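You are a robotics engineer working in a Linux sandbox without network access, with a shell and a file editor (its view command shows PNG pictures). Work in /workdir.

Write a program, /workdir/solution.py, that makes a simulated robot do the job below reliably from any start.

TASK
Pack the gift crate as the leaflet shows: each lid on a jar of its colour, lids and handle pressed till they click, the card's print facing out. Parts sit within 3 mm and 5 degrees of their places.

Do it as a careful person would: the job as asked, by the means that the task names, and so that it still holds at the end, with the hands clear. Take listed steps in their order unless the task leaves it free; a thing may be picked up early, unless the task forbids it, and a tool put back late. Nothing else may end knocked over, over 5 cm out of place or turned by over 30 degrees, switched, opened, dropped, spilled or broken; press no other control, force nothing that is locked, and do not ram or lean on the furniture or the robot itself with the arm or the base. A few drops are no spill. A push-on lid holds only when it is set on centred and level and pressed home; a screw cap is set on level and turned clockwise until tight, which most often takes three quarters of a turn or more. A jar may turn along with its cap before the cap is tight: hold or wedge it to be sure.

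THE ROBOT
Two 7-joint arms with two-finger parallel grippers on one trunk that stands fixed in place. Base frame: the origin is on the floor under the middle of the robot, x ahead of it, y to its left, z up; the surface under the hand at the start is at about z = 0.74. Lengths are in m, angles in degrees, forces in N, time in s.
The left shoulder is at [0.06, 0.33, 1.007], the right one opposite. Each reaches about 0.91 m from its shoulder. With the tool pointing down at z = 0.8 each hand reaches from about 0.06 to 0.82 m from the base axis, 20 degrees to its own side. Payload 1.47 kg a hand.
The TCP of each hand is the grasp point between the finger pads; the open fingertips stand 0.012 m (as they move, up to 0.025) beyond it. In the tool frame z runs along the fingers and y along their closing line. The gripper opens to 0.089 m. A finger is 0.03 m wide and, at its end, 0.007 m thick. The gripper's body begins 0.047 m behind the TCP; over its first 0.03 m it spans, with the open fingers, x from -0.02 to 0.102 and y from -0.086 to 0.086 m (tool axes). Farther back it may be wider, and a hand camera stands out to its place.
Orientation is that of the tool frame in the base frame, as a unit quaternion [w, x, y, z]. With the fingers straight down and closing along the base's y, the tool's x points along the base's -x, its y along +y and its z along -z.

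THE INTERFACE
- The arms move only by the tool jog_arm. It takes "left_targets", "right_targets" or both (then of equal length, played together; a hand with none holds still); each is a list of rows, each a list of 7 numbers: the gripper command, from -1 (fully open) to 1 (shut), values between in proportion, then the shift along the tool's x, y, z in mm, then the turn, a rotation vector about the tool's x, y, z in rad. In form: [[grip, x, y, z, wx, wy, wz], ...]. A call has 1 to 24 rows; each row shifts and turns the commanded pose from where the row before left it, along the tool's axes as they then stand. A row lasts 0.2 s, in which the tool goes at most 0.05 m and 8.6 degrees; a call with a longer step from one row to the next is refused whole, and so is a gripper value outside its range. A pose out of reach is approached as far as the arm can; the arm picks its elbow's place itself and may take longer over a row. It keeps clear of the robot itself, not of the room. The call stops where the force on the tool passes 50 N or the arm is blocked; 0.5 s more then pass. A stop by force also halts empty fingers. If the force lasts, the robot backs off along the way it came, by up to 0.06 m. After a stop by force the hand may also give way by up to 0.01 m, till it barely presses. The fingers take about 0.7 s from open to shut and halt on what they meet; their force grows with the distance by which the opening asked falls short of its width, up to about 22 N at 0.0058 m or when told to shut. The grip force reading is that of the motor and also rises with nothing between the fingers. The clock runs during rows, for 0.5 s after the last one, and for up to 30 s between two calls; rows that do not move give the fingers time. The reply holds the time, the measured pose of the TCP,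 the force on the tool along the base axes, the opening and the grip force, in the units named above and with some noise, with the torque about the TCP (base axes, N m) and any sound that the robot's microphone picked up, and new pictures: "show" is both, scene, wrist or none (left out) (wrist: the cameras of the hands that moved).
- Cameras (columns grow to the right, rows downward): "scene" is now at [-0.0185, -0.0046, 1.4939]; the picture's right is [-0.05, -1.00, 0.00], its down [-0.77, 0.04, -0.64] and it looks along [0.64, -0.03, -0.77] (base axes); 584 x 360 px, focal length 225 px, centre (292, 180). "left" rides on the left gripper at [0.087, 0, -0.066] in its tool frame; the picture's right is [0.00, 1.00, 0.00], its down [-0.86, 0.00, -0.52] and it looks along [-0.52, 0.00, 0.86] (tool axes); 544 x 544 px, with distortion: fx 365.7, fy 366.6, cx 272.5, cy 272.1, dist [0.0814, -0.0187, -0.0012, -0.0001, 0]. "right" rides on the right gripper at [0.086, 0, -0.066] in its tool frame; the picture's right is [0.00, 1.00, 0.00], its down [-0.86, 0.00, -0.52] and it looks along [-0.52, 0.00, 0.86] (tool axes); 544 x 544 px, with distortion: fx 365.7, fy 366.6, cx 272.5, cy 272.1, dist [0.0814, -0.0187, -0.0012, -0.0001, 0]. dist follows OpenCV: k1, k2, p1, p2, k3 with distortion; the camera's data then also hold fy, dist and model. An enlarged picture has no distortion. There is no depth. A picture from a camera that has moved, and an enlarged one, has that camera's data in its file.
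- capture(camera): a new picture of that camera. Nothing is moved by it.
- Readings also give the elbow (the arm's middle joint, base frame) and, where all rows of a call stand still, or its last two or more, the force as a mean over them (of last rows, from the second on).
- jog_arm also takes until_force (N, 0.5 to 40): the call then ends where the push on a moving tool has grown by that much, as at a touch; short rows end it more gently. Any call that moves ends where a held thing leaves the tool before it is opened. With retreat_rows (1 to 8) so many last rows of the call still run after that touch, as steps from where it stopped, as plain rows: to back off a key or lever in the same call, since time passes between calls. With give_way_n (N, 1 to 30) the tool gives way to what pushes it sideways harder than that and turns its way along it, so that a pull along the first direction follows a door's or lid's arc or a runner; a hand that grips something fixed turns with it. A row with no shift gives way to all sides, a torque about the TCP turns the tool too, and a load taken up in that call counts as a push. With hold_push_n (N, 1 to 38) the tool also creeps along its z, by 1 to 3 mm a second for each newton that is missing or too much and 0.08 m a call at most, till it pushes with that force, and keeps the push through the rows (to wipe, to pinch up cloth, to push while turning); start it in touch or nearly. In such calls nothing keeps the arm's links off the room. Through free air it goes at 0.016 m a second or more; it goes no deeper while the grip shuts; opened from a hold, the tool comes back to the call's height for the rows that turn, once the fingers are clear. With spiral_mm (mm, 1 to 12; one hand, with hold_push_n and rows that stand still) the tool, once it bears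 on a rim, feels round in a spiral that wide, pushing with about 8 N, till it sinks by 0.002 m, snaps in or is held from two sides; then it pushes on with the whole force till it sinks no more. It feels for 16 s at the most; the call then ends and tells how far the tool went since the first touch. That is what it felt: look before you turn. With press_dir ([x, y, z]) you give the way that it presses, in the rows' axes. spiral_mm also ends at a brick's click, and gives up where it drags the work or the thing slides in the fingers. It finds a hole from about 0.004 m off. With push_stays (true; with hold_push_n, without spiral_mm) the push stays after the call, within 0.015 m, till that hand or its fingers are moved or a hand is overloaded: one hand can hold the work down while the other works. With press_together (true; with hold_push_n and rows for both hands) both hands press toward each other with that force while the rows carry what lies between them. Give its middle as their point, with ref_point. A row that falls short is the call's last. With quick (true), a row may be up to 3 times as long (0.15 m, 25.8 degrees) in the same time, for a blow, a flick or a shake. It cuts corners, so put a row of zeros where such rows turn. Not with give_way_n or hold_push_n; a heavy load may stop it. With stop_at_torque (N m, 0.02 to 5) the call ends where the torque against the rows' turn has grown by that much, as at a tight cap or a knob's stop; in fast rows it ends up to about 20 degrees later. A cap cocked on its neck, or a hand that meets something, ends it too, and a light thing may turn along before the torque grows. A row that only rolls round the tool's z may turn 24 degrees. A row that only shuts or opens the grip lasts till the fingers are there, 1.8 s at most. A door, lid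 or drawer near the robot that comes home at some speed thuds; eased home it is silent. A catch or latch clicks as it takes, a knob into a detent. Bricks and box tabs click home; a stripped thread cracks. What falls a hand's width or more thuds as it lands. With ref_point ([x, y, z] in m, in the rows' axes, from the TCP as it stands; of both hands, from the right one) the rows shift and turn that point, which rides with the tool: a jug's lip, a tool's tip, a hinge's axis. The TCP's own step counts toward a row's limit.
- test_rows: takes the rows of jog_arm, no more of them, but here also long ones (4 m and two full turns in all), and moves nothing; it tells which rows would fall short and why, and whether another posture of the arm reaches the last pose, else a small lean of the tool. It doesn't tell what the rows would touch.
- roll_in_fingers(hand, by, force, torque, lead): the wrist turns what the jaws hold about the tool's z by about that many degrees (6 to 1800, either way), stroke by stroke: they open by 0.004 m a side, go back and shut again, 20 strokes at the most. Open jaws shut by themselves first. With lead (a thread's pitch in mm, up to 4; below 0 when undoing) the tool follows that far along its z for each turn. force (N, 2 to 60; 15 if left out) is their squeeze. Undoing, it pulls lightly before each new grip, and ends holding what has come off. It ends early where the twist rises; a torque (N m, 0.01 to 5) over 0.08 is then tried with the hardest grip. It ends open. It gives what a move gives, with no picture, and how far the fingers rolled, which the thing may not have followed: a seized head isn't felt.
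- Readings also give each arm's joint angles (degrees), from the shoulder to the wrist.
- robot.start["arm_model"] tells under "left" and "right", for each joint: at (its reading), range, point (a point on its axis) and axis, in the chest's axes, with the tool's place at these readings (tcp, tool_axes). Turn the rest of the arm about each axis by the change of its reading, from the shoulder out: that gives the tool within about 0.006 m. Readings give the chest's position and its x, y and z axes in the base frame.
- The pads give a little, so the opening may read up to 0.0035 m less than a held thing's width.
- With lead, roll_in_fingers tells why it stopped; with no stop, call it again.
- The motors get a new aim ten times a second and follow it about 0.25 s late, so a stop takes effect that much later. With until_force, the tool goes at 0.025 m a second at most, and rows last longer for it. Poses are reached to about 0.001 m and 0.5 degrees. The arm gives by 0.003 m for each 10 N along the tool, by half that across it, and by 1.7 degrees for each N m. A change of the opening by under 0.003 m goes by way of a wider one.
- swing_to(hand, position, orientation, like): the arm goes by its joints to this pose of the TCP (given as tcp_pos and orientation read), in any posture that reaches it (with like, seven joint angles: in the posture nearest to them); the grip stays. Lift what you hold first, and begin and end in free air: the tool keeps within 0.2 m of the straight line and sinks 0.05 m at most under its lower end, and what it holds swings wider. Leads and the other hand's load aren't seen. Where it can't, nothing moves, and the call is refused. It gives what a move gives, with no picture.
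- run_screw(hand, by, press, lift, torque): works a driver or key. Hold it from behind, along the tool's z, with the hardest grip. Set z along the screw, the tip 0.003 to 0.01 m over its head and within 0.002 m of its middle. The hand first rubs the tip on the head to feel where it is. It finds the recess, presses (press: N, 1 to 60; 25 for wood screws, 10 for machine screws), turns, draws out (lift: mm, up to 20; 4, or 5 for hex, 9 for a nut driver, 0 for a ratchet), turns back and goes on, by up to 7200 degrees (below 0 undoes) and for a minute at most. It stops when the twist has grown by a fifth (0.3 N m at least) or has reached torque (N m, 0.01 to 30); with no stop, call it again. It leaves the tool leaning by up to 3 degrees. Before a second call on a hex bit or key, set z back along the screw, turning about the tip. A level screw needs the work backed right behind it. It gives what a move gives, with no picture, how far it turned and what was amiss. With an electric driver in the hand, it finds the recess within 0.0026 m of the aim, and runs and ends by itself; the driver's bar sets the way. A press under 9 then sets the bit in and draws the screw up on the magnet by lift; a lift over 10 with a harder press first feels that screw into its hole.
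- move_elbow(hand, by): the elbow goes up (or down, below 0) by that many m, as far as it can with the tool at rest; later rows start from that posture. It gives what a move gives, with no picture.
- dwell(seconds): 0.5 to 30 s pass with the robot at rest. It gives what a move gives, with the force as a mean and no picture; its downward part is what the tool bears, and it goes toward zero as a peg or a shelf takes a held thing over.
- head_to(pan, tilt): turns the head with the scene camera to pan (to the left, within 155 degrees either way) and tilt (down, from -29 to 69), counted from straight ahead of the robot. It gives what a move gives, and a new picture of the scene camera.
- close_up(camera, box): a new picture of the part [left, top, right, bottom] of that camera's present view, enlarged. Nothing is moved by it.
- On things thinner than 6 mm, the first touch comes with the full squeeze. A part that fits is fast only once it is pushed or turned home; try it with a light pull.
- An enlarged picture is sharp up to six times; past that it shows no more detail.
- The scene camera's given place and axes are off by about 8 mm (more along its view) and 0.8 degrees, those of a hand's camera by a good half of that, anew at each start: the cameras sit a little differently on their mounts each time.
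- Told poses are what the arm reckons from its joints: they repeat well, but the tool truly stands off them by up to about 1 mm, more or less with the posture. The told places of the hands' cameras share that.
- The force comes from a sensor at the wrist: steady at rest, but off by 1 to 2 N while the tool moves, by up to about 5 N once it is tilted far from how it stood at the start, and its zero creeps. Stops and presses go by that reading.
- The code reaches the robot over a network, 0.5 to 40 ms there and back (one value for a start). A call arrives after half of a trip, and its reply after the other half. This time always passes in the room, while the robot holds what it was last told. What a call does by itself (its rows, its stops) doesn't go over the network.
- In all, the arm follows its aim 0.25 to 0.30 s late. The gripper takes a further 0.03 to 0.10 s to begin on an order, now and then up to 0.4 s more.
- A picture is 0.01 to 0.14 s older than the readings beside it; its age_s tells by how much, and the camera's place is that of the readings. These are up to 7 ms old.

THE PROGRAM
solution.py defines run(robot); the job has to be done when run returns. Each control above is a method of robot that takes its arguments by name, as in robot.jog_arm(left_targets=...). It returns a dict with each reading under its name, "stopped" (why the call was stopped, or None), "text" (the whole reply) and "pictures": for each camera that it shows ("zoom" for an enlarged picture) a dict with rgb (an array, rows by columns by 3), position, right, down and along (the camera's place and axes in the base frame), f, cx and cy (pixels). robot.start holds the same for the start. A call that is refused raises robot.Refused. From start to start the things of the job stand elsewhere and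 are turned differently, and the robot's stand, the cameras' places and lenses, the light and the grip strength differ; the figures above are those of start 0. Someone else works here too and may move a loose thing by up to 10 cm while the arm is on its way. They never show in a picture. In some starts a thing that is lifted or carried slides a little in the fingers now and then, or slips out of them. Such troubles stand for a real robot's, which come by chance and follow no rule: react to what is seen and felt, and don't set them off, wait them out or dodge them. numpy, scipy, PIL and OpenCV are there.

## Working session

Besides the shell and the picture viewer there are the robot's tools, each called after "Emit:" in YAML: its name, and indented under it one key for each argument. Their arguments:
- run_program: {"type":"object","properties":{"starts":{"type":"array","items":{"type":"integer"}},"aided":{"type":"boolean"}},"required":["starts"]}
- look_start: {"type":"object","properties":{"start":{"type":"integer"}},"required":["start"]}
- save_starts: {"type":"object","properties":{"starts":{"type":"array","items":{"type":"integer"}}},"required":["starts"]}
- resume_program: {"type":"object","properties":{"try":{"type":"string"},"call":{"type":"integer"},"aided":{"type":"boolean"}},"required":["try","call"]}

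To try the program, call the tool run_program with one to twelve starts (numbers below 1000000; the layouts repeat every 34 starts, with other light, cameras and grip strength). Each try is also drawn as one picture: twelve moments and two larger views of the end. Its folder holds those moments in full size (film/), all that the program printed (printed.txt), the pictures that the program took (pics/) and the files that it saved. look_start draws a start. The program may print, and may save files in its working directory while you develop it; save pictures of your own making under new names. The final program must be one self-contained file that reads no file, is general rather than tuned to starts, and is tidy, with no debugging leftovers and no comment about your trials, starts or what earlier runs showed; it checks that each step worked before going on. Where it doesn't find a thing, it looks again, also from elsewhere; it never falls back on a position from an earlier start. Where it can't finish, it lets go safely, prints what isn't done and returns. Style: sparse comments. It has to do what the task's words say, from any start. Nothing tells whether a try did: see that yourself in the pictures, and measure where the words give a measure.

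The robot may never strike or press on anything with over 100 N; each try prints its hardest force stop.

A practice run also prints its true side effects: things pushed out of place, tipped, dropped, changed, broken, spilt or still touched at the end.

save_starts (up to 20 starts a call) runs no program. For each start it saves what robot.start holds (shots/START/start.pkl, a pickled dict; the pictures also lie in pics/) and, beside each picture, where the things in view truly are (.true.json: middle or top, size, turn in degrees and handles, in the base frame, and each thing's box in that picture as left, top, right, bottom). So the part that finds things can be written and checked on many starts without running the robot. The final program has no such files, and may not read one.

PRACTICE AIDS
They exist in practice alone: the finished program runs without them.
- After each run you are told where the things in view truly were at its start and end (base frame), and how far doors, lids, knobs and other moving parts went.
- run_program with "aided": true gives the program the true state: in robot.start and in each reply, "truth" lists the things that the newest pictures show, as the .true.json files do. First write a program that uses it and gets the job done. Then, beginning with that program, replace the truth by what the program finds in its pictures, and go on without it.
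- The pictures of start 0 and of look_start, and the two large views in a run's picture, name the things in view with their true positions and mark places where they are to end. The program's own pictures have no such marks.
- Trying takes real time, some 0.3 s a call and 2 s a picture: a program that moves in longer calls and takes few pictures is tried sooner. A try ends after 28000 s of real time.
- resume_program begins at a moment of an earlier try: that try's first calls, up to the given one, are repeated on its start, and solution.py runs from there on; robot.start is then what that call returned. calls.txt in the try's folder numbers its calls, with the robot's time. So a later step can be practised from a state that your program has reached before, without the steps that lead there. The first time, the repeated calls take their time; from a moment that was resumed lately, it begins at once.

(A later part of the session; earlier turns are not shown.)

```bash
cd /workdir; cat dev/p3_view.py dev/p4_shape.py dev/p5_fit.py
```

```text
# ---------------------------------------------------------------- pictures

class Camera:
    """mount is its told pose in the tool's axes; error is how it truly sits from there."""

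    def __init__(self, name, mount=None):
        self.name, self.mount = name, mount
        self.play = freedom((4, 4, 8), 0.5) if mount is None else freedom((3, 3, 6), 0.35)
        self.error = np.zeros(6)
        self.white = None


def told_pose(picture):
    u, _, v = np.linalg.svd(np.array([picture["right"], picture["down"], picture["along"]]).T)
    return frame(picture["position"], u @ v)


def white_of(rgb):
    """The colour of the table and the wall: the commonest tint among the brighter pixels."""
    pixels = rgb[::4, ::4].reshape(-1, 3) + 1
    pixels = pixels[(pixels.min(1) > np.percentile(pixels.min(1), 60)) & (pixels.max(1) < 250)]
    tint = pixels / pixels.mean(1, keepdims=True)
    return np.median(tint[np.ptp(tint, axis=1) <= np.median(np.ptp(tint, axis=1)) + 0.1], axis=0)


class View:
    """One picture, with the robot's own parts that may stand in its way."""

    def __init__(self, camera, picture, body=(), tool=None):
        self.camera, self.body, self.tool = camera, list(body), tool
        self.told = told_pose(picture) if tool is None else tool @ camera.mount
        self.focal = float(picture["f"]), float(picture.get("fy", picture["f"]))
        self.centre = float(picture["cx"]), float(picture["cy"])
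        self.lens = [float(k) for k in picture.get("dist", np.zeros(5))]
        self.rgb = picture["rgb"].astype(np.float32)
        self.size = np.array(self.rgb.shape[1::-1], np.int32)
        if camera.white is None:
            camera.white = white_of(self.rgb)
        self.smooth = cv2.GaussianBlur(np.sqrt(self.rgb + 8) * 16, (0, 0), 0.7)

    @property
    def pose(self):
        return self.told @ twist(self.camera.error)

    @property
    def eye(self):
        return self.pose[:3, 3]

    def unhidden(self, T):
        """This view without the robot's parts, in other axes."""
        view = copy.copy(self)
        view.told, view.body = T @ self.told, []
        return view

    def project(self, points):
        back = inverse(self.pose).astype(points.dtype)
        x, y, z = np.moveaxis(points @ back[:3, :3].T + back[:3, 3], -1, 0)
        x, y = (np.clip(a / np.maximum(z, 1e-3), -1.4, 1.4) for a in (x, y))
        (k1, k2, p1, p2), (fx, fy), (cx, cy) = self.lens[:4], self.focal, self.centre
        r2 = x * x + y * y
        scale = 1 + r2 * (k1 + k2 * r2) + 2 * (p2 * x + p1 * y)
        return np.stack([(x * scale + p2 * r2) * fx + cx, (y * scale + p1 * r2) * fy + cy], -1)

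    def pixels(self, points):
        uv = np.clip((self.project(points) + 0.5).astype(np.int32), 0, self.size - 1)
        return uv[..., 0], uv[..., 1]

    def pixel_size(self, point):
        return np.linalg.norm(point - self.eye) / self.focal[0]

    def shows(self, points, solids=(), grow=0.001, anywhere=False):
        """Which points the solids leave in sight; with anywhere, the frame and the robot don't count."""
        uv, eye = self.project(points), self.eye
        seen = ((uv > 4) & (uv < self.size - 5)).all(-1) | anywhere
        for group, margin in (([] if anywhere else self.body, 0.002), (solids, grow)):
            for s in group:
                if seen.any() and s.may_hide(eye, points[seen]):
                    seen[seen] = ~s.hides(eye, points[seen], margin)
        return seen

    @cached_property
    def masks(self):
        balanced = cv2.GaussianBlur(self.rgb, (0, 0), 0.7) / self.camera.white.astype(np.float32)
        hue, saturation, value = np.moveaxis(cv2.cvtColor(balanced, cv2.COLOR_RGB2HSV), 2, 0)
        glare, shade = value > 1.2 * np.median(value), value < 0.6 * np.median(value)

        def within(low, high, least, most=1.0):
            return ((hue - low) % 360 < high - low) & (saturation > least) & (saturation <= most)

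        return {"red": within(-20, np.where(shade, 22, 16), np.where(glare, 0.2, 0.45)),
                "green": within(117, 168, np.where(glare, 0.16, 0.3)),
                "yellow": within(40, 66, np.where(glare, 0.25, 0.62)), "blue": within(185, 232, 0.42),
                "wood": within(26, 75, 0.3, 0.7), "sticks": within(14, 48, 0.3), "brown": within(-5, 33, np.where(glare, 0.1, 0.2)),
                "lettered": cv2.GaussianBlur(self.strokes, (0, 0), 6) > 0.25}

    @cached_property
    def strokes(self):
        """1 on fine dark lines, as of lettering, and 0 elsewhere."""
        grey = np.log(self.smooth[..., 1])
        fine, broad = (cv2.morphologyEx(grey, cv2.MORPH_BLACKHAT, np.ones((size, size))) for size in (5, 15))
        return ((fine > 0.025) & (fine > 0.4 * broad)).astype(np.float32)

    @cached_property
    def footprints(self):
        """The area of table that each pixel takes in; 0 where it looks past the near edge."""
        u, v = np.meshgrid(*[(np.arange(n) - c) / f for n, c, f in zip(self.size, self.centre, self.focal)])
        x, _, z = np.moveaxis(np.stack([u, v, np.ones_like(u)], -1) @ self.pose[:3, :3].T, -1, 0)
        height, down = self.eye[2] - TABLE, np.maximum(-z, 0.2)
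        return (self.eye[0] + x * height / down > TABLE_EDGE) * height ** 2 / (np.prod(self.focal) * down ** 3)

    def covered(self, solids):
        """The pixels that the solids take up."""
        mask = np.zeros(self.rgb.shape[:2], np.uint8)
        for s in solids:
            points = s.skin(0.012)
            points = points[apply(inverse(self.pose), points)[:, 2] > 0.02]
            if len(points):
                cv2.fillConvexPoly(mask, cv2.convexHull(np.rint(self.project(points)).astype(np.int32)), 1)
        return cv2.dilate(mask, np.ones((3, 3))) > 0

    def read(self, image, points):
        u, v = self.pixels(points)
        return image[v, u]

    def coloured(self, colour, points):
        return self.read(self.masks[colour], points)

    def normals(self, points, tangents):
        return unit(self.project(points + 1e-4 * tangents) - self.project(points))[:, ::-1] * [1, -1]

    @cached_property
    def edges(self):
        """How much of an edge each pixel is, from 0 to 1, for eight directions."""
        gx, gy = (cv2.Sobel(self.smooth, -1, *d) / 8 for d in ((1, 0), (0, 1)))
        across = np.stack([np.linalg.norm(gx * np.cos(a) + gy * np.sin(a), axis=2)
                           for a in np.arange(8, dtype=np.float32) * np.float32(np.pi / 8)], -1)
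        strength = np.maximum(across - np.roll(across, 4, -1), 0)
        return cv2.GaussianBlur(strength / (strength + 5), (0, 0), 0.8)

    def nearest_edges(self, points, tangents, white, reach):
        """For each point of an outline: whether an edge (or a white line) runs near it, its pixel and its normal."""
        uv, n = self.project(points), self.normals(points, tangents)
        steps = span(reach + 2.5, 0.5)
        profile = 0
        for k in (-2, -1, 0, 1, 2):
            at = (uv[:, None] + steps[:, None] * n[:, None] + k * n[:, None, ::-1] * [1, -1]).astype(np.float32)
            profile = profile + cv2.remap(self.smooth, at[..., 0], at[..., 1], cv2.INTER_CUBIC) / 5
        slope, blue = np.linalg.norm(profile[:, 5:-3] - profile[:, 3:-5], axis=2), profile[..., 2]
        ridge = blue[:, 4:-4] - 0.5 * (blue[:, 8:] + blue[:, :-8]) - 0.25 * np.abs(blue[:, 8:] - blue[:, :-8])
        strength = np.where(white[:, None], ridge, slope)
        a, b, c, steps = strength[:, :-2], strength[:, 1:-1], strength[:, 2:], steps[5:-5]
        peaks = np.where((b >= a) & (b > c), b * np.exp(-0.5 * (steps / reach) ** 2), 0)
        best = np.arange(len(uv)), peaks.argmax(1)
        offset = steps[best[1]] + 0.25 * (a - c)[best] / np.minimum((a - 2 * b + c)[best], -1e-6)
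        return peaks[best] > 2.5, uv + offset[:, None] * n, n


# ---------------------------------------------------------------- the things of the job

def polyline(*corners, spacing=4.0, facing=(0, 0, 0)):
    """Rows of point, direction, facing and whiteness along lines between corners given in mm."""
    out = []
    for a, b in zip(np.array(corners[:-1], float), np.array(corners[1:], float)):
        length = np.linalg.norm(b - a)
        at = np.linspace(2, length - 2, int(round(length / spacing))) if length > 8 else length * np.array([0.4, 0.6])
        out += [np.r_[(a + s * (b - a) / length) / 1000, (b - a) / length, facing, 0] for s in at]
    return np.array(out)


def rectangle(x, y, z, spacing=4.0):
    (x0, x1), (y0, y1) = [(-e, e) if np.isscalar(e) else e for e in (x, y)]
    return polyline((x0, y0, z), (x1, y0, z), (x1, y1, z), (x0, y1, z), (x0, y0, z), spacing=spacing)


def circle(radius, z, facing=0, count=48, white=False):
    """facing: 1 for a line that shows on the side toward the eye, -1 on the other side."""
    a = np.arange(count) * 2 * np.pi / count
    out, along = np.c_[np.cos(a), np.sin(a), 0 * a], np.c_[-np.sin(a), np.cos(a), 0 * a]
    return np.c_[(out * radius + [0, 0, z]) / 1000, along, out * facing + [0, 0, 0.3 * (facing < 0)], 0 * a + white]


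def plate(half, thickness, height, bevel=0):
    """The edges of an upright plate."""
    x, y, top = half - bevel, thickness / 2, height - bevel
    lines = [polyline((-x, k * y, height), (x, k * y, height), spacing=5) for k in (1, -1)]
    lines += [polyline((-x, k * y, 0), (x, k * y, 0), spacing=5, facing=(0, k, 0)) for k in (1, -1)]
    lines += [polyline((j * half, k * y, top), (j * half, k * y, bevel), spacing=2.5) for j in (1, -1) for k in (1, -1)]
    return lines + [polyline((j * x, -y, height), (j * x, y, height)) for j in (1, -1)]


def slot(x, mouth, end):
    """The edges of a slot in a divider, on both its faces."""
    return [polyline((x - 2.3, y, mouth), (x - 2.3, y, end), (x + 2.3, y, end), (x + 2.3, y, mouth), spacing=1.5,
                     facing=(0, y / 4, 0)) for y in (2, -2)]


def moved(T, lines):
    return np.c_[apply(T, lines[:, :3]), lines[:, 3:6] @ T[:3, :3].T, lines[:, 6:9] @ T[:3, :3].T, lines[:, 9]]


def facing(lines, eye, least=0.15):
    return lines[~lines[:, 6:9].any(1) | ((unit(eye - lines[:, :3]) * lines[:, 6:9]).sum(1) > least)]


@dataclass(eq=False)
class Shape:
    """Origin in the middle of the underside, x along the length, z up."""
    name: str
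    solids: list
    lines: list
    marks: list = None      # lines that tell which way up it is
    opaque: list = None
    side: tuple = None      # radius and heights of a round part's wall
    paint: list = None      # rings that show its colour
    bare: list = None       # rings that do not

    def at(self, T):
        return [s.at(T) for s in self.solids]

    @cached_property
    def skin(self):
        return np.vstack([s.skin(0.008) for s in self.solids])

    @cached_property
    def middle(self):
        return (self.skin.min(0) + self.skin.max(0)) / 2

    @cached_property
    def flips(self):
        """No turn, and half turns about the three axes through the middle."""
        return [np.eye(4)] + [frame(self.middle) @ turn(axis, 180) @ frame(-self.middle) for axis in "xyz"]

    def visible(self, lines, T, view, others):
        lines = facing(np.vstack(lines), apply(inverse(T), view.eye))
        points = apply(T, lines[:, :3])
        own = [s.at(T) for s in self.opaque or self.solids]
        shown = view.shows(points, own, -0.0006, anywhere=True)
        return lines[shown & view.shows(points, others)], shown.sum()

    def outline(self, T, view, others=()):
        """The points, directions and whiteness, in the shape's axes, of the edges that the view can show."""
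        lines = list(self.lines)
        if self.side:
            (radius, low, high), (x, y, _) = self.side, apply(inverse(T), view.eye) * 1000
            for k in (1, -1) if np.hypot(x, y) > 2 * radius else ():
                a = np.arctan2(y, x) + k * np.arccos(radius / np.hypot(x, y))
                lines.append(polyline(*[(radius * np.cos(a), radius * np.sin(a), z) for z in (low, high)], spacing=3))
        lines = self.visible(lines, T, view, others)[0]
        return lines[:, :3], lines[:, 3:6], lines[:, 9] > 0


class Turned:
    """A shape in other axes."""
    side = None

    def __init__(self, shape, pose):
        self.shape, self.pose, self.solids = shape, pose, shape.at(pose)

    def outline(self, T, view, others=()):
        points, tangents, white = self.shape.outline(T @ self.pose, view, others)
        return apply(self.pose, points), tangents @ self.pose[:3, :3].T, white


BOTH = (1, -1)
LEANING = turn("y", -60)

CRATE = Shape(
    "crate",
    [block(100, 68, (0, 7)), block(46, (-77, -68), (0, 25))]
    + [s for k in BOTH for s in (block(100.5, (62 * k, 68.6 * k), (0, 48)), block((93.9 * k, 100.5 * k), 68, (0, 48)),
                                 block((100 * k, 113 * k), 16, (0, 47)))],
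    [rectangle(100.5, 68.6, 48), rectangle(93.9, 62.0, 48)])
TRAY = Shape(
    "tray",
    [block(140, 125, (0, 4))] + [s for k in BOTH for s in (block(140, (121.5 * k, 125 * k), (0, 12)),
                                                           block((136.5 * k, 140 * k), 125, (0, 12)))],
    [polyline(*ends, spacing=8) for k in BOTH for ends in (((-128, 125 * k, 11), (128, 125 * k, 11)),
                                                           ((140 * k, -113, 11), (140 * k, 113, 11)))])
LEAFLET = Shape(
    "leaflet",
    [block((0, 297), 210, (-30, 0)).at(LEANING), block((90, 150), 210, (0, 150)), block((45, 150), 210, (0, 75))],
    [moved(LEANING, rectangle((1, 297), 210, 0, spacing=10))])
WALL = Shape("wall", [block((190, 300), 1500, (0, 800))], [])
LONG = Shape("long divider", [block(93, 2, (0, 40))], plate(93, 4, 40, 2), marks=slot(32, 38, 20) + slot(-32, 38, 20))
SHORT = Shape("short divider", [block(61, 2, (0, 40))], plate(61, 4, 40, 2), marks=slot(0, 2, 20))
CARD = Shape("card", [block(40, 1.5, (0, 56))], plate(40, 3, 56))
HANDLE = Shape(
    "handle",
    [block(109, 9, (107, 119))] + [block((101.5 * k, 109.5 * k), 9, (0, 107)) for k in BOTH],
    [line for k in BOTH for line in (polyline((-108, 8.7 * k, 119), (108, 8.7 * k, 119), facing=(0, -k, 0.3)),
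                                     polyline((-108, 8.7 * k, 107), (108, 8.7 * k, 107), facing=(0, k, 0)),
                                     polyline((108.5 * k, -8, 119), (108.5 * k, 8, 119), spacing=1.5))]
    + [polyline((u * j, 8.9 * k, 102), (u * j, 8.9 * k, 25), spacing=6) for u in (101.5, 109.5) for j in BOTH for k in BOTH])
JAR = Shape(
    "jar", [drum(26, (0, 73)), drum(23.5, (73, 85))],
    [circle(26.3, 47.3, 1, 96, white=True), circle(26.3, 11.4, 1, 32, white=True), circle(26.3, 50, -1, 40)],
    opaque=[drum(26, (8, 49)), drum(20, (49, 80))], side=(26.3, 8, 70),
    paint=[circle(26, z, 1, 36) for z in (16, 26, 42)], bare=[circle(26, 60, 1, 36), circle(29, -3, 1, 36)])
STICKS = [circle(radius, 82, 0, 9) for radius in (5, 11)] + [circle(20, z, 1, 24) for z in (62, 74)]
LID = Shape(
    "lid", [drum(26.5, (0, 12))],
    [circle(25.5, 12, 1), circle(26.5, 0, 1), circle(26.5, 11, -1, 64), moved(turn("x", 180), circle(26.5, 0, -1)),
     circle(23.8, 0)],
    side=(26.5, 1, 11),
    paint=[circle(radius, 12, 0, radius) for radius in (7, 15, 23)], bare=[circle(33, 12, -1, 36), circle(33, 0, 1, 36)])
PADS = Shape("fingertips", [], [polyline(*ends, spacing=1.5) for k in BOTH for ends in (
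    ((12, 44.85 * k, 11.4), (-14, 44.85 * k, 11.4)), ((-15.6, 44.85 * k, 10), (-15.6, 44.85 * k, -17)),
    ((15, 51.9 * k, 12), (15, 51.9 * k, -4)), ((15, 44.4 * k, 10.3), (15, 52.9 * k, 10.3)))])

COLOURS = ("red", "green", "yellow")
ACROSS, UPSIDE_DOWN = turn("z", -90), LID.flips[1]
CLIPS = ([(LONG, shift(0.118, 0, 0.006) @ ACROSS), (SHORT, shift(0.081, 0, 0.006) @ ACROSS),
          (SHORT, shift(0.044, 0, 0.006) @ ACROSS)],
         [(HANDLE, shift(0, -0.088, 0.006)), (CARD, shift(0.122, 0.036, 0.006) @ ACROSS)])
TRAYS = [Shape("tray", TRAY.solids + clips, TRAY.lines) for clips in (
    [block(6, 4, (4, 18)).at(shift(x, y * k)) for x, y in ((0.118, 0.063), (0.081, 0.042), (0.044, 0.042)) for k in BOTH],
    [block((99 * k, 115 * k), (-102, -74), (4, 28)) for k in BOTH] + [block((116, 128), (y - 4, y + 4), (4, 21)) for y in (12, 60)])]


@dataclass(eq=False)
class Part:
    shape: Shape
    pose: np.ndarray
    colour: str = ""
    quality: float = 1.0
    blur: float = 0.01
    place: np.ndarray = None    # its pose in the crate's axes, once it is packed
    tray: "Part" = None         # the tray in whose clip it stands
    astray: bool = False        # it has fallen, and may lie in any way

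    def __str__(self):
        return f"{self.colour} {self.shape.name}".strip()

    @property
    def solids(self):
        return self.shape.at(self.pose)

    @property
    def middle(self):
        return apply(self.pose, self.shape.middle)

    @property
    def foot(self):
        return apply(self.pose, self.shape.skin)[:, 2].min()


# ---------------------------------------------------------------- fitting shapes to pictures

def search(shape, T, views, others=(), x=0.0, y=0.0, z=0.0, spins=(0.0,), axis="z"):
    """The pose near T whose outline lies best on edges, and how well (0 to 1)."""
    step = 1.5 * min(view.pixel_size(T[:3, 3]) for view in views)
    shifts = np.stack(np.meshgrid(span(x, step), span(y, step), span(z, 1.5 * step)), -1).reshape(-1, 3)
    moves = (shifts @ T[:3, :3].T).astype(np.float32)[:, None]
    outlines = [shape.outline(T, view, others) for view in views]
    best = 0.0, T
    for spin in spins:
        turned, total, count = T @ turn(axis, spin), 0.0, 0
        for view, (points, tangents, _) in zip(views, outlines):
            every = 1 + len(points) // 80
            points, tangents = apply(turned, points[::every]), tangents[::every] @ turned[:3, :3].T
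            if len(points):
                nx, ny = view.normals(points, tangents).T
                way = np.rint(np.arctan2(ny, nx) * 8 / np.pi).astype(int) % 8
                u, v = view.pixels(points.astype(np.float32) + moves)
                total, count = total + view.edges[v, u, way].sum(1), count + len(points)
        if count and total.max() / count > best[0]:
            best = total.max() / count, T @ frame(shifts[total.argmax()]) @ turn(axis, spin)
    return best[1], best[0]


@dataclass
class Matches:
    """Outline points of a shape and the edges found for them in one view."""
    view: View
    points: np.ndarray
    pixels: np.ndarray
    normals: np.ndarray
    sought: int

    def errors(self, T):
        return ((self.view.project(apply(T, self.points)) - self.pixels) * self.normals).sum(1)


def match(shape, T, view, others, reach):
    points, tangents, white = shape.outline(T, view, others)
    if not len(points):
        return Matches(view, points, np.zeros((0, 2)), np.zeros((0, 2)), 0)
    found, pixels, normals = view.nearest_edges(apply(T, points), tangents @ T[:3, :3].T, white, reach)
    return Matches(view, points[found], pixels[found], normals[found], len(points))


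def solve(errors, p, scale=0.6):
    """Least squares that gives little weight to stray edges; the unknowns are counted in their freedoms."""
    for _ in range(6):
        e, unknowns = errors(p), np.eye(len(p))
        J = np.array([errors(p + 1e-4 * d) - e for d in unknowns]) / 1e-4
        weighed = J / (1 + (e / scale) ** 2)
        p = p - np.linalg.solve(weighed @ J.T + unknowns, weighed @ e + p)
    return p


def fit(shape, T, views, others=(), free=STANDING, reaches=(3, 2, 1.5)):
    """The pose refined on the edges, the share of the outline that they bear out, and its number of points."""
    start, p = T, np.zeros(6)
    free = free * [1, 1, 1, 1, 1, not shape.side]
    for reach in reaches:
        matches = [match(shape, T, view, others, reach) for view in views]
        p = solve(lambda p: np.concatenate([m.errors(start @ twist(free * p)) for m in matches]), p, reach / 3)
        T = start @ twist(free * p)
    sought = sum(m.sought for m in matches)
    return T, sum((np.abs(m.errors(T)) < 1).sum() for m in matches) / max(sought, 1), sought


def sighting(shape, T, view, others=()):
    """The edges of a shape near T in a view whose camera is not yet calibrated."""
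    T = fit(shape, T, [view], others, freedom(4, 1))[0]
    m = match(shape, T, view, others, 1.5)
    good = np.abs(m.errors(T)) < 1
    return Matches(view, m.points[good], m.pixels[good], m.normals[good], m.sought)


def adjust(camera, pads, rims=(), crate=np.eye(4), free=STANDING):
    """Sets the camera's error from sightings of the fingertips and of the crate; returns the crate's pose."""
    def errors(p):
        camera.error = camera.play * p[:6]
        return np.concatenate([m.errors(np.eye(4)) for m in pads] + [0.4 * m.errors(crate @ twist(free * p[6:])) for m in rims])

    p = solve(errors, solve(errors, np.r_[camera.error / camera.play, np.zeros(6)], 100), 1)
    errors(p)
    return crate @ twist(free * p[6:])


def calibrate(camera, views, crate, others=()):
    """Finds how a hand's camera sits, from its open fingertips and the crate's rim; returns the crate's pose."""
    bare = [view.unhidden(inverse(view.tool)) for view in views]
    T, _ = search(PADS, np.eye(4), bare[:3], (), 0.014, 0.011, 0.018)
    pads = [sighting(PADS, T, view) for view in bare]
    adjust(camera, pads)
    rims = [sighting(CRATE, search(CRATE, crate, [view], others, 0.03, 0.03, 0, span(4, 1))[0], view, others) for view in views]
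    rims = [m for m in rims if len(m.points) > max(60, 0.5 * m.sought)]
    if len(rims) < 2:
        raise Trouble("the crate does not show in the hand's camera")
    return adjust(camera, pads, rims, crate)
```

```bash
cd /workdir; cat dev/p6_find.py dev/p6_hunt.py
```

```text
# ---------------------------------------------------------------- finding things

CELL = 0.004
IN_FINGERS = freedom((4, 0.3, 4), (0.3, 6, 0.1))
LIKELY = {JAR: 0.35, LID: 0.55}
PLAN = np.stack(np.meshgrid(np.arange(TABLE_EDGE, 1.0, CELL), np.arange(-0.76, 0.7, CELL), [TABLE], indexing="ij"), -1)[:, :, 0]


def patches(view, pixels, height, half, spins=(0,), count=3, least=0.15):
    """Poses on the table where a rectangle at that height is best filled with the marked pixels."""
    points = (PLAN + [0, 0, height]).astype(np.float32)
    mask = (view.read(pixels, points) & view.shows(points)).astype(np.float32)
    offsets = np.stack(np.meshgrid(*[span(np.hypot(*half) + 0.02, CELL)] * 2, indexing="ij"), -1)
    scores = []
    for spin in spins:
        out = (np.abs(offsets @ turn("z", spin)[:2, :2]) - half).max(-1)
        kernel = (out < 0) - 0.5 * ((out > 0.008) & (out < 0.016))
        scores.append(cv2.filter2D(mask, -1, kernel / (out < 0).sum(), borderType=cv2.BORDER_CONSTANT))
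    best, which, poses = np.max(scores, 0), np.argmax(scores, 0), []
    while len(poses) < count and best.max() > least:
        at = np.unravel_index(best.argmax(), best.shape)
        poses.append(frame(PLAN[at]) @ turn("z", spins[which[at]]))
        best[np.linalg.norm(PLAN - PLAN[at], axis=2) < 1.5 * min(half)] = 0
    return poses


def locate(shape, T, views, others, reach, spin=0, free=STANDING):
    """Searches round T and refines; returns the pose and the share of its outline that was found."""
    step = np.degrees(1.5 * min(view.pixel_size(T[:3, 3]) for view in views) / max(s.half.max() for s in shape.solids))
    T = search(shape, T, views, others, reach, reach, 0, span(spin, step))[0]
    T, share, count = fit(shape, T, views, others, free)
    return T, share * min(1, count / 24)


def track(shape, T, views, others, reach=0.004):
    """Like locate, for a thing that has most likely stayed where it was."""
    kept, share, count = fit(shape, T, views, others)
    found = locate(shape, T, views, others, reach, 0 if shape.side else 1)
    return max((kept, share * min(1, count / 24)), found, key=lambda f: f[1] + 0.03 * (f[0] is kept))


def find_in_fingers(shape, grip, tool, view):
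    """The tool's pose in the axes of a held part, which may have slid or turned between the pads; None if in doubt."""
    pads = shift(z=0.012)
    held, start = Turned(shape, inverse(grip @ pads)), tool @ pads
    if len(held.outline(start, view)[0]) < (50 if shape is JAR else 24):
        return None
    guesses = [start] + [search(held, start @ turn("y", tilt), [view], (), *reach)[0]
                         for tilt in (0, 3, -3, 6, -6, 10, -10, 16, -16, 24, -24) for reach in ((0.005, 0, 0.008), (0.018, 0, 0.036))]
    T, share, _ = max((fit(held, T, [view], (), IN_FINGERS) for T in guesses),
                      key=lambda f: f[2] * (f[1] - 0.55) - np.dot(apart(f[0], start), (300, 1)))
    far = np.greater(apart(T, start), (0.005, 3)).any()
    note("load", shape.name, share, (inverse(start) @ T)[:3, 3] * 1000, apart(T, start)[1])
    return grip @ pads @ inverse(T) @ tool if share > (0.78 if far and shape is JAR else 0.6) else None


def find_fingers(tool, opening, view):
    """Where the other hand's fingertips are, as this camera sees them."""
    y, tip = opening * 500 + 7, fingertip(opening) * 1000
    lines = [polyline((-15, k * y, tip - 14), (-15, k * y, tip), (15, k * y, tip), (15, k * y, tip - 14), spacing=1.5,
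                      facing=(0, k, 0)) for k in BOTH]
    shape = Shape("fingertips", [], lines)
    T, share, _ = fit(shape, search(shape, tool, [view], (), 0.005, 0, 0.005)[0], [view], (), freedom((3, 0.1, 3), 0.1))
    return T if share > 0.6 else tool


def paint_score(shape, colour, T, view, others, reach=0.0):
    """The place near T where a jar or lid suits the colours best, how well, and how much of it is in sight."""
    shifts = np.stack(np.meshgrid(span(reach, 0.002), span(reach, 0.002), [0]), -1).reshape(-1, 1, 3)

    def share(lines, name, default):
        lines, total = shape.visible(lines, T, view, others)
        found = view.coloured(name, apply(T, lines[:, :3]) + shifts).mean(1) if len(lines) > 3 else default
        return found + np.zeros(len(shifts)), len(lines) / max(total, 12)

    score, in_sight = share(shape.paint, colour, 0)
    score -= 0.7 * share(shape.bare, colour, 0)[0]
    if shape is JAR:
        score *= np.minimum(1, 0.5 + share(STICKS, "sticks", 0.3)[0])
    near = score >= score.max() - 0.02
    return frame(shifts[near].mean(0)[0]) @ T, score.max(), in_sight


def judge(shape, colour, T, view, others, ground):
    """The jar or lid that may stand near T; its quality is 0 where the view cannot tell."""
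    for reach in (0.02, 0.006):
        T, score, _ = paint_score(shape, colour, ground(T), view, others, reach)
        if score < 0.25:
            return Part(shape, T, colour, 0)
    T, share = locate(shape, ground(T), [view], others, 0.006)
    _, score, in_sight = paint_score(shape, colour, T, view, others)
    sunk = clearance(apply(T, circle(20, 18 if shape is JAR else 11, 0, 12)[:, :3]), others) < 0
    quality = 0 if sunk or in_sight < 0.25 else score * share * min(1, 0.6 + in_sight)
    return Part(shape, frame(T[:3, 3]), colour, quality, view.pixel_size(T[:3, 3]) / max(in_sight, 0.1))


def gap(a, b):
    return np.linalg.norm((a.middle - b.middle)[:2])


def spot(view, others, ground):
    """The jars and lids that a view shows whole, the surest first."""
    guesses = []
    for colour in COLOURS:
        for T in patches(view, view.masks[colour], 0.012, (0.02, 0.02), count=14, least=0.1):
            toward = unit((view.eye - T[:3, 3]) * [1, 1, 0])
            slope = np.linalg.norm((view.eye - T[:3, 3])[:2]) / (view.eye[2] - TABLE)
            guesses += [(LID, colour, T), (JAR, colour, frame(toward * (0.017 * slope - 0.02)) @ T)]
    found = []
    for part, guess in sorted(((judge(*g, view, others, ground), g) for g in guesses), key=lambda j: -j[0].quality):
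        if part.quality > 0 and all(gap(part, p) > 0.045 for p in found):
            nearby = [s for p in found for s in p.solids if gap(part, p) < 0.2]
            part = judge(*guess, view, others + nearby, ground) if nearby else part
            if part.quality > LIKELY[part.shape]:
                found.append(part)
    room = np.vstack([circle(22, z, 0, 12) for z in (10, 75)])[:, :3]
    return [p for p in found if view.shows(apply(p.pose, room)).mean() > 0.85]


def holder_contrast(crate, views):
    """How the card holder's spot stands out from the same line beside it; middling where it is hidden."""
    def colour(view, y, z, *ends):
        points = apply(crate, np.vstack([polyline((a, y, z), (b, y, z), spacing=2) for a, b in ends])[:, :3])
        seen = view.read(view.rgb, points[view.shows(points, CRATE.at(crate)[2:], 0)])
        return np.log(np.median(seen, axis=0) + 4) if len(seen) > 7 else np.full(3, np.nan)

    contrasts = [np.linalg.norm(colour(view, *line, (54, 70), (-70, -54)) - colour(view, *line, (-40, 40)))
                 for view in views for line in ((-71, 25), (-75, 25), (-77, 20))]
    return np.nanmean([0.35] + contrasts)


def brownness(shape, T, view):
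    """How much of the top edge of a wooden part shows its colour."""
    top = shape.solids[0]
    points = apply(T @ top.pose, np.linspace([-0.9, 0, 1], [0.9, 0, 1], 40) * top.half)
    points = points[view.shows(points)]
    return (view.coloured("brown", points) | view.coloured("wood", points)).mean() if len(points) > 4 else 0


def lettering(T, view, others=()):
    """How busy the card's face toward the view is along three lines: near its foot, above its middle and near its top."""
    x, z = np.meshgrid(span(0.016, 0.0005), np.add.outer((0.0125, 0.034, 0.043), span(0.003, 0.001)))
    points = apply(T, np.stack([x, 0 * x, z], -1))
    grey = np.log(view.read(view.smooth, points)[..., 1])
    seen = view.shows(points, others).reshape(3, -1)
    strokes = np.abs(grey - cv2.blur(grey, (13, 3))).reshape(3, -1)
    return (strokes * seen).sum(1) / np.maximum(seen.sum(1), 100)


def hollow(T, view, others=()):
    """How much darker a lid's underside is along its wall than on its rim and in its middle."""
    rings = [apply(T, circle(radius, 0)[:, :3]) for radius in (25, 22, 8)]
    rim, wall, middle = (np.log(view.read(view.smooth, ring).max(-1)) for ring in rings)
    return ((np.minimum(rim, middle) - wall - 0.07) * view.shows(rings[1], others)).mean()


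def right_way_round(shape, T, views, others):
    """How well the slots, the hollow or the print bear out a pose; above 0 if they do."""
    merit = 0
    for view in views:
        _, front, up = unit(apply(inverse(T), view.eye))
        if shape is CARD and abs(front) > 0.45 and view.shows(apply(T, shape.skin), others).mean() > 0.5:
            ink = lettering(T, view, others)
            merit += 400 * (ink[2] - ink[0]) - 10 * front if ink.mean() > 0.011 else 10 * front
        elif shape is LID and abs(up) > 0.5:
            merit += 100 * (hollow(T, view, others) if up < 0 else -hollow(T @ UPSIDE_DOWN, view, others))
        elif shape.marks:
            marks = match(Shape("marks", shape.solids, shape.marks), T, view, others, 1)
            merit += (np.abs(marks.errors(T)) < 1).sum() - 0.4 * marks.sought
    return merit


# ---------------------------------------------------------------- finding a part that has fallen

def coats(shape, colour):
    """The solids of a part, each with the colours that it may show."""
    if shape is JAR:
        return [(drum(26, (12, 47)), [colour]), (drum(17, (52, 80)), ["sticks"])]
    return [(s, {LID: [colour], CARD: ["brown", "sticks", "lettered"]}.get(shape, ["brown"])) for s in shape.solids]


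def stray_colour(view, colours, things):
    """For each pixel: 1 where it has a colour that no known thing accounts for, down to -1 where it surely has not."""
    mask = np.any([view.masks[colour] for colour in colours], axis=0)
    weights = np.where(mask, 1, -0.8).astype(np.float32)
    for thing in things:
        covered = view.covered(thing.solids)
        alike = thing.shape is LEAFLET or mask[covered].sum() > 0.25 * covered.sum()
        weights[covered & (alike | ~mask)] = -0.1
    weights[mask & (view.footprints == 0)] = -0.1
    blobs = cv2.connectedComponents((weights > 0).astype(np.uint8))[1]
    too_large = np.bincount(blobs.ravel(), view.footprints.ravel()) > 0.018
    weights[(weights > 0) & too_large[blobs]] = -0.1
    weights[view.covered(view.body)] = weights[[0, -1]] = weights[:, [0, -1]] = 0
    return weights


class Hunt:
    """The search for a part in views from several sides, first by its colour, then by its edges."""

    def __init__(self, part, views, things):
        self.part, self.shape, self.views = part, part.shape, views
        self.others = [s for thing in things for s in thing.solids]
        self.rng = np.random.default_rng(0)
        solids = coats(part.shape, part.colour)
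        self.hub = solids[0][0].pose
        self.stride = np.r_[1, 1, 1, 1.2 / np.abs(self.shape.skin - self.hub[:3, 3]).max(0)[[2, 0, 0]].clip(0.025)]
        self.layers = []
        for solid, colours in solids:
            points, areas = solid.at(inverse(self.hub)).facets(0.011)
            wall = (areas[:, 2] == 0) | (part.shape is not JAR)
            self.layers.append((points[wall], areas[wall], [stray_colour(view, colours, things) for view in views]))

    def covering(self, R, hubs):
        """How much stray colour (square metres) the part covers in each of many poses."""
        total = 0
        for points, areas, maps in self.layers:
            placed = (points @ R.transpose(0, 2, 1) + hubs[:, None]).astype(np.float32)
            total -= 0.3 * np.maximum(0, TABLE - placed[..., 2].min(1))
            for view, weights in zip(self.views, maps):
                toward = np.einsum("nij,ni->nj", R, unit(view.eye - hubs))
                total += (np.maximum(toward @ areas.T, 0) * view.read(weights, placed)).sum(1)
        return total

    def guesses(self, count=500):
        """Poses round the part's last one that cover much stray colour; they get fewer and better."""
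        rng = self.rng
        spots = [*self.part.middle[:2], TABLE] + rng.uniform((-0.2, -0.2, 0), (0.2, 0.2, 0.135), (300000, 3))
        votes = sum(view.read(weights, spots) for view, weights in zip(self.views, self.layers[0][2]))
        hubs = spots[np.argsort(3 * np.linalg.norm(spots - self.part.middle, axis=1) - votes - rng.random(len(spots)))[:count]]
        resting = np.c_[rng.choice((0, 0, 90, -90, 180), count), np.zeros(count), rng.uniform(0, 360, count)]
        R = Rotation.from_euler("xyz", resting + rng.choice((1, 30), (count, 1)) * rng.normal(size=(count, 3)), True).as_matrix()
        best = self.covering(R, hubs)
        for sizes in np.geomspace(0.02, 0.003, 600).reshape(4, -1):
            for size in sizes:
                steps = size * self.stride * rng.standard_t(2, (count, 6)) * rng.random((count, 1)) * (rng.random((count, 6)) < 0.4)
                tried = R @ Rotation.from_rotvec(steps[:, 3:]).as_matrix(), hubs + np.einsum("nij,nj->ni", R, steps[:, :3])
                score = self.covering(*tried)
                better = score > best
                R[better], hubs[better], best[better] = tried[0][better], tried[1][better], score[better]
            fittest = np.tile(np.argsort(-best)[:count // 2], 2)
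            R, hubs, best = R[fittest], hubs[fittest], best[fittest]
            yield from (frame(hubs[i], R[i]) for i in range(0, count // 2, 5))

    def refined(self, hub, reach=4):
        """Merit, the hub's pose and the share of the outline found, after a fit to the edges."""
        reaches = [r for r in (14, 8, 4, 2.5, 1.5) if r <= reach]
        T, share, count = fit(self.shape, hub @ inverse(self.hub), self.views, self.others, freedom(5, 5), reaches)
        hub, free = T @ self.hub, clearance(apply(T, [*self.shape.skin, self.hub[:3, 3]]), self.others) > -0.006
        area = self.covering(hub[None, :3, :3], hub[None, :3, 3])[0]
        return free * max(area, 0) * count * max(share - 0.3, 0) ** 2, hub, share * min(1, count / 80)

    def result(self):
        """The part's pose and the share of its outline that bears it out."""
        shape, fits = self.shape, [self.refined(hub) for hub in self.guesses()]
        for _, hub, _ in sorted(fits, key=lambda f: -f[0])[:8]:
            fits += [self.refined(hub @ turn("x", 180)), self.refined(hub, 8), self.refined(hub, 14)]
        for size in np.geomspace(0.006, 0.001, 100):
            fits.sort(key=lambda f: -f[0])
            nudge = twist(size * self.stride * self.rng.normal(size=6))
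            fits.append(self.refined(fits[self.rng.integers(5)][1] @ nudge, self.rng.choice((4, 8, 14))))
        merit, hub, share = max(fits, key=lambda f: f[0])
        T = max((hub @ inverse(self.hub) @ flip for flip in shape.flips[:1 if shape in (JAR, HANDLE) else 4]),
                key=lambda T: right_way_round(shape, T, self.views, self.others) + T[2, 2] - apart(T, self.part.pose)[1] / 90)
        return T, share * (merit > 0 and hub[0, 3] > TABLE_EDGE)
```

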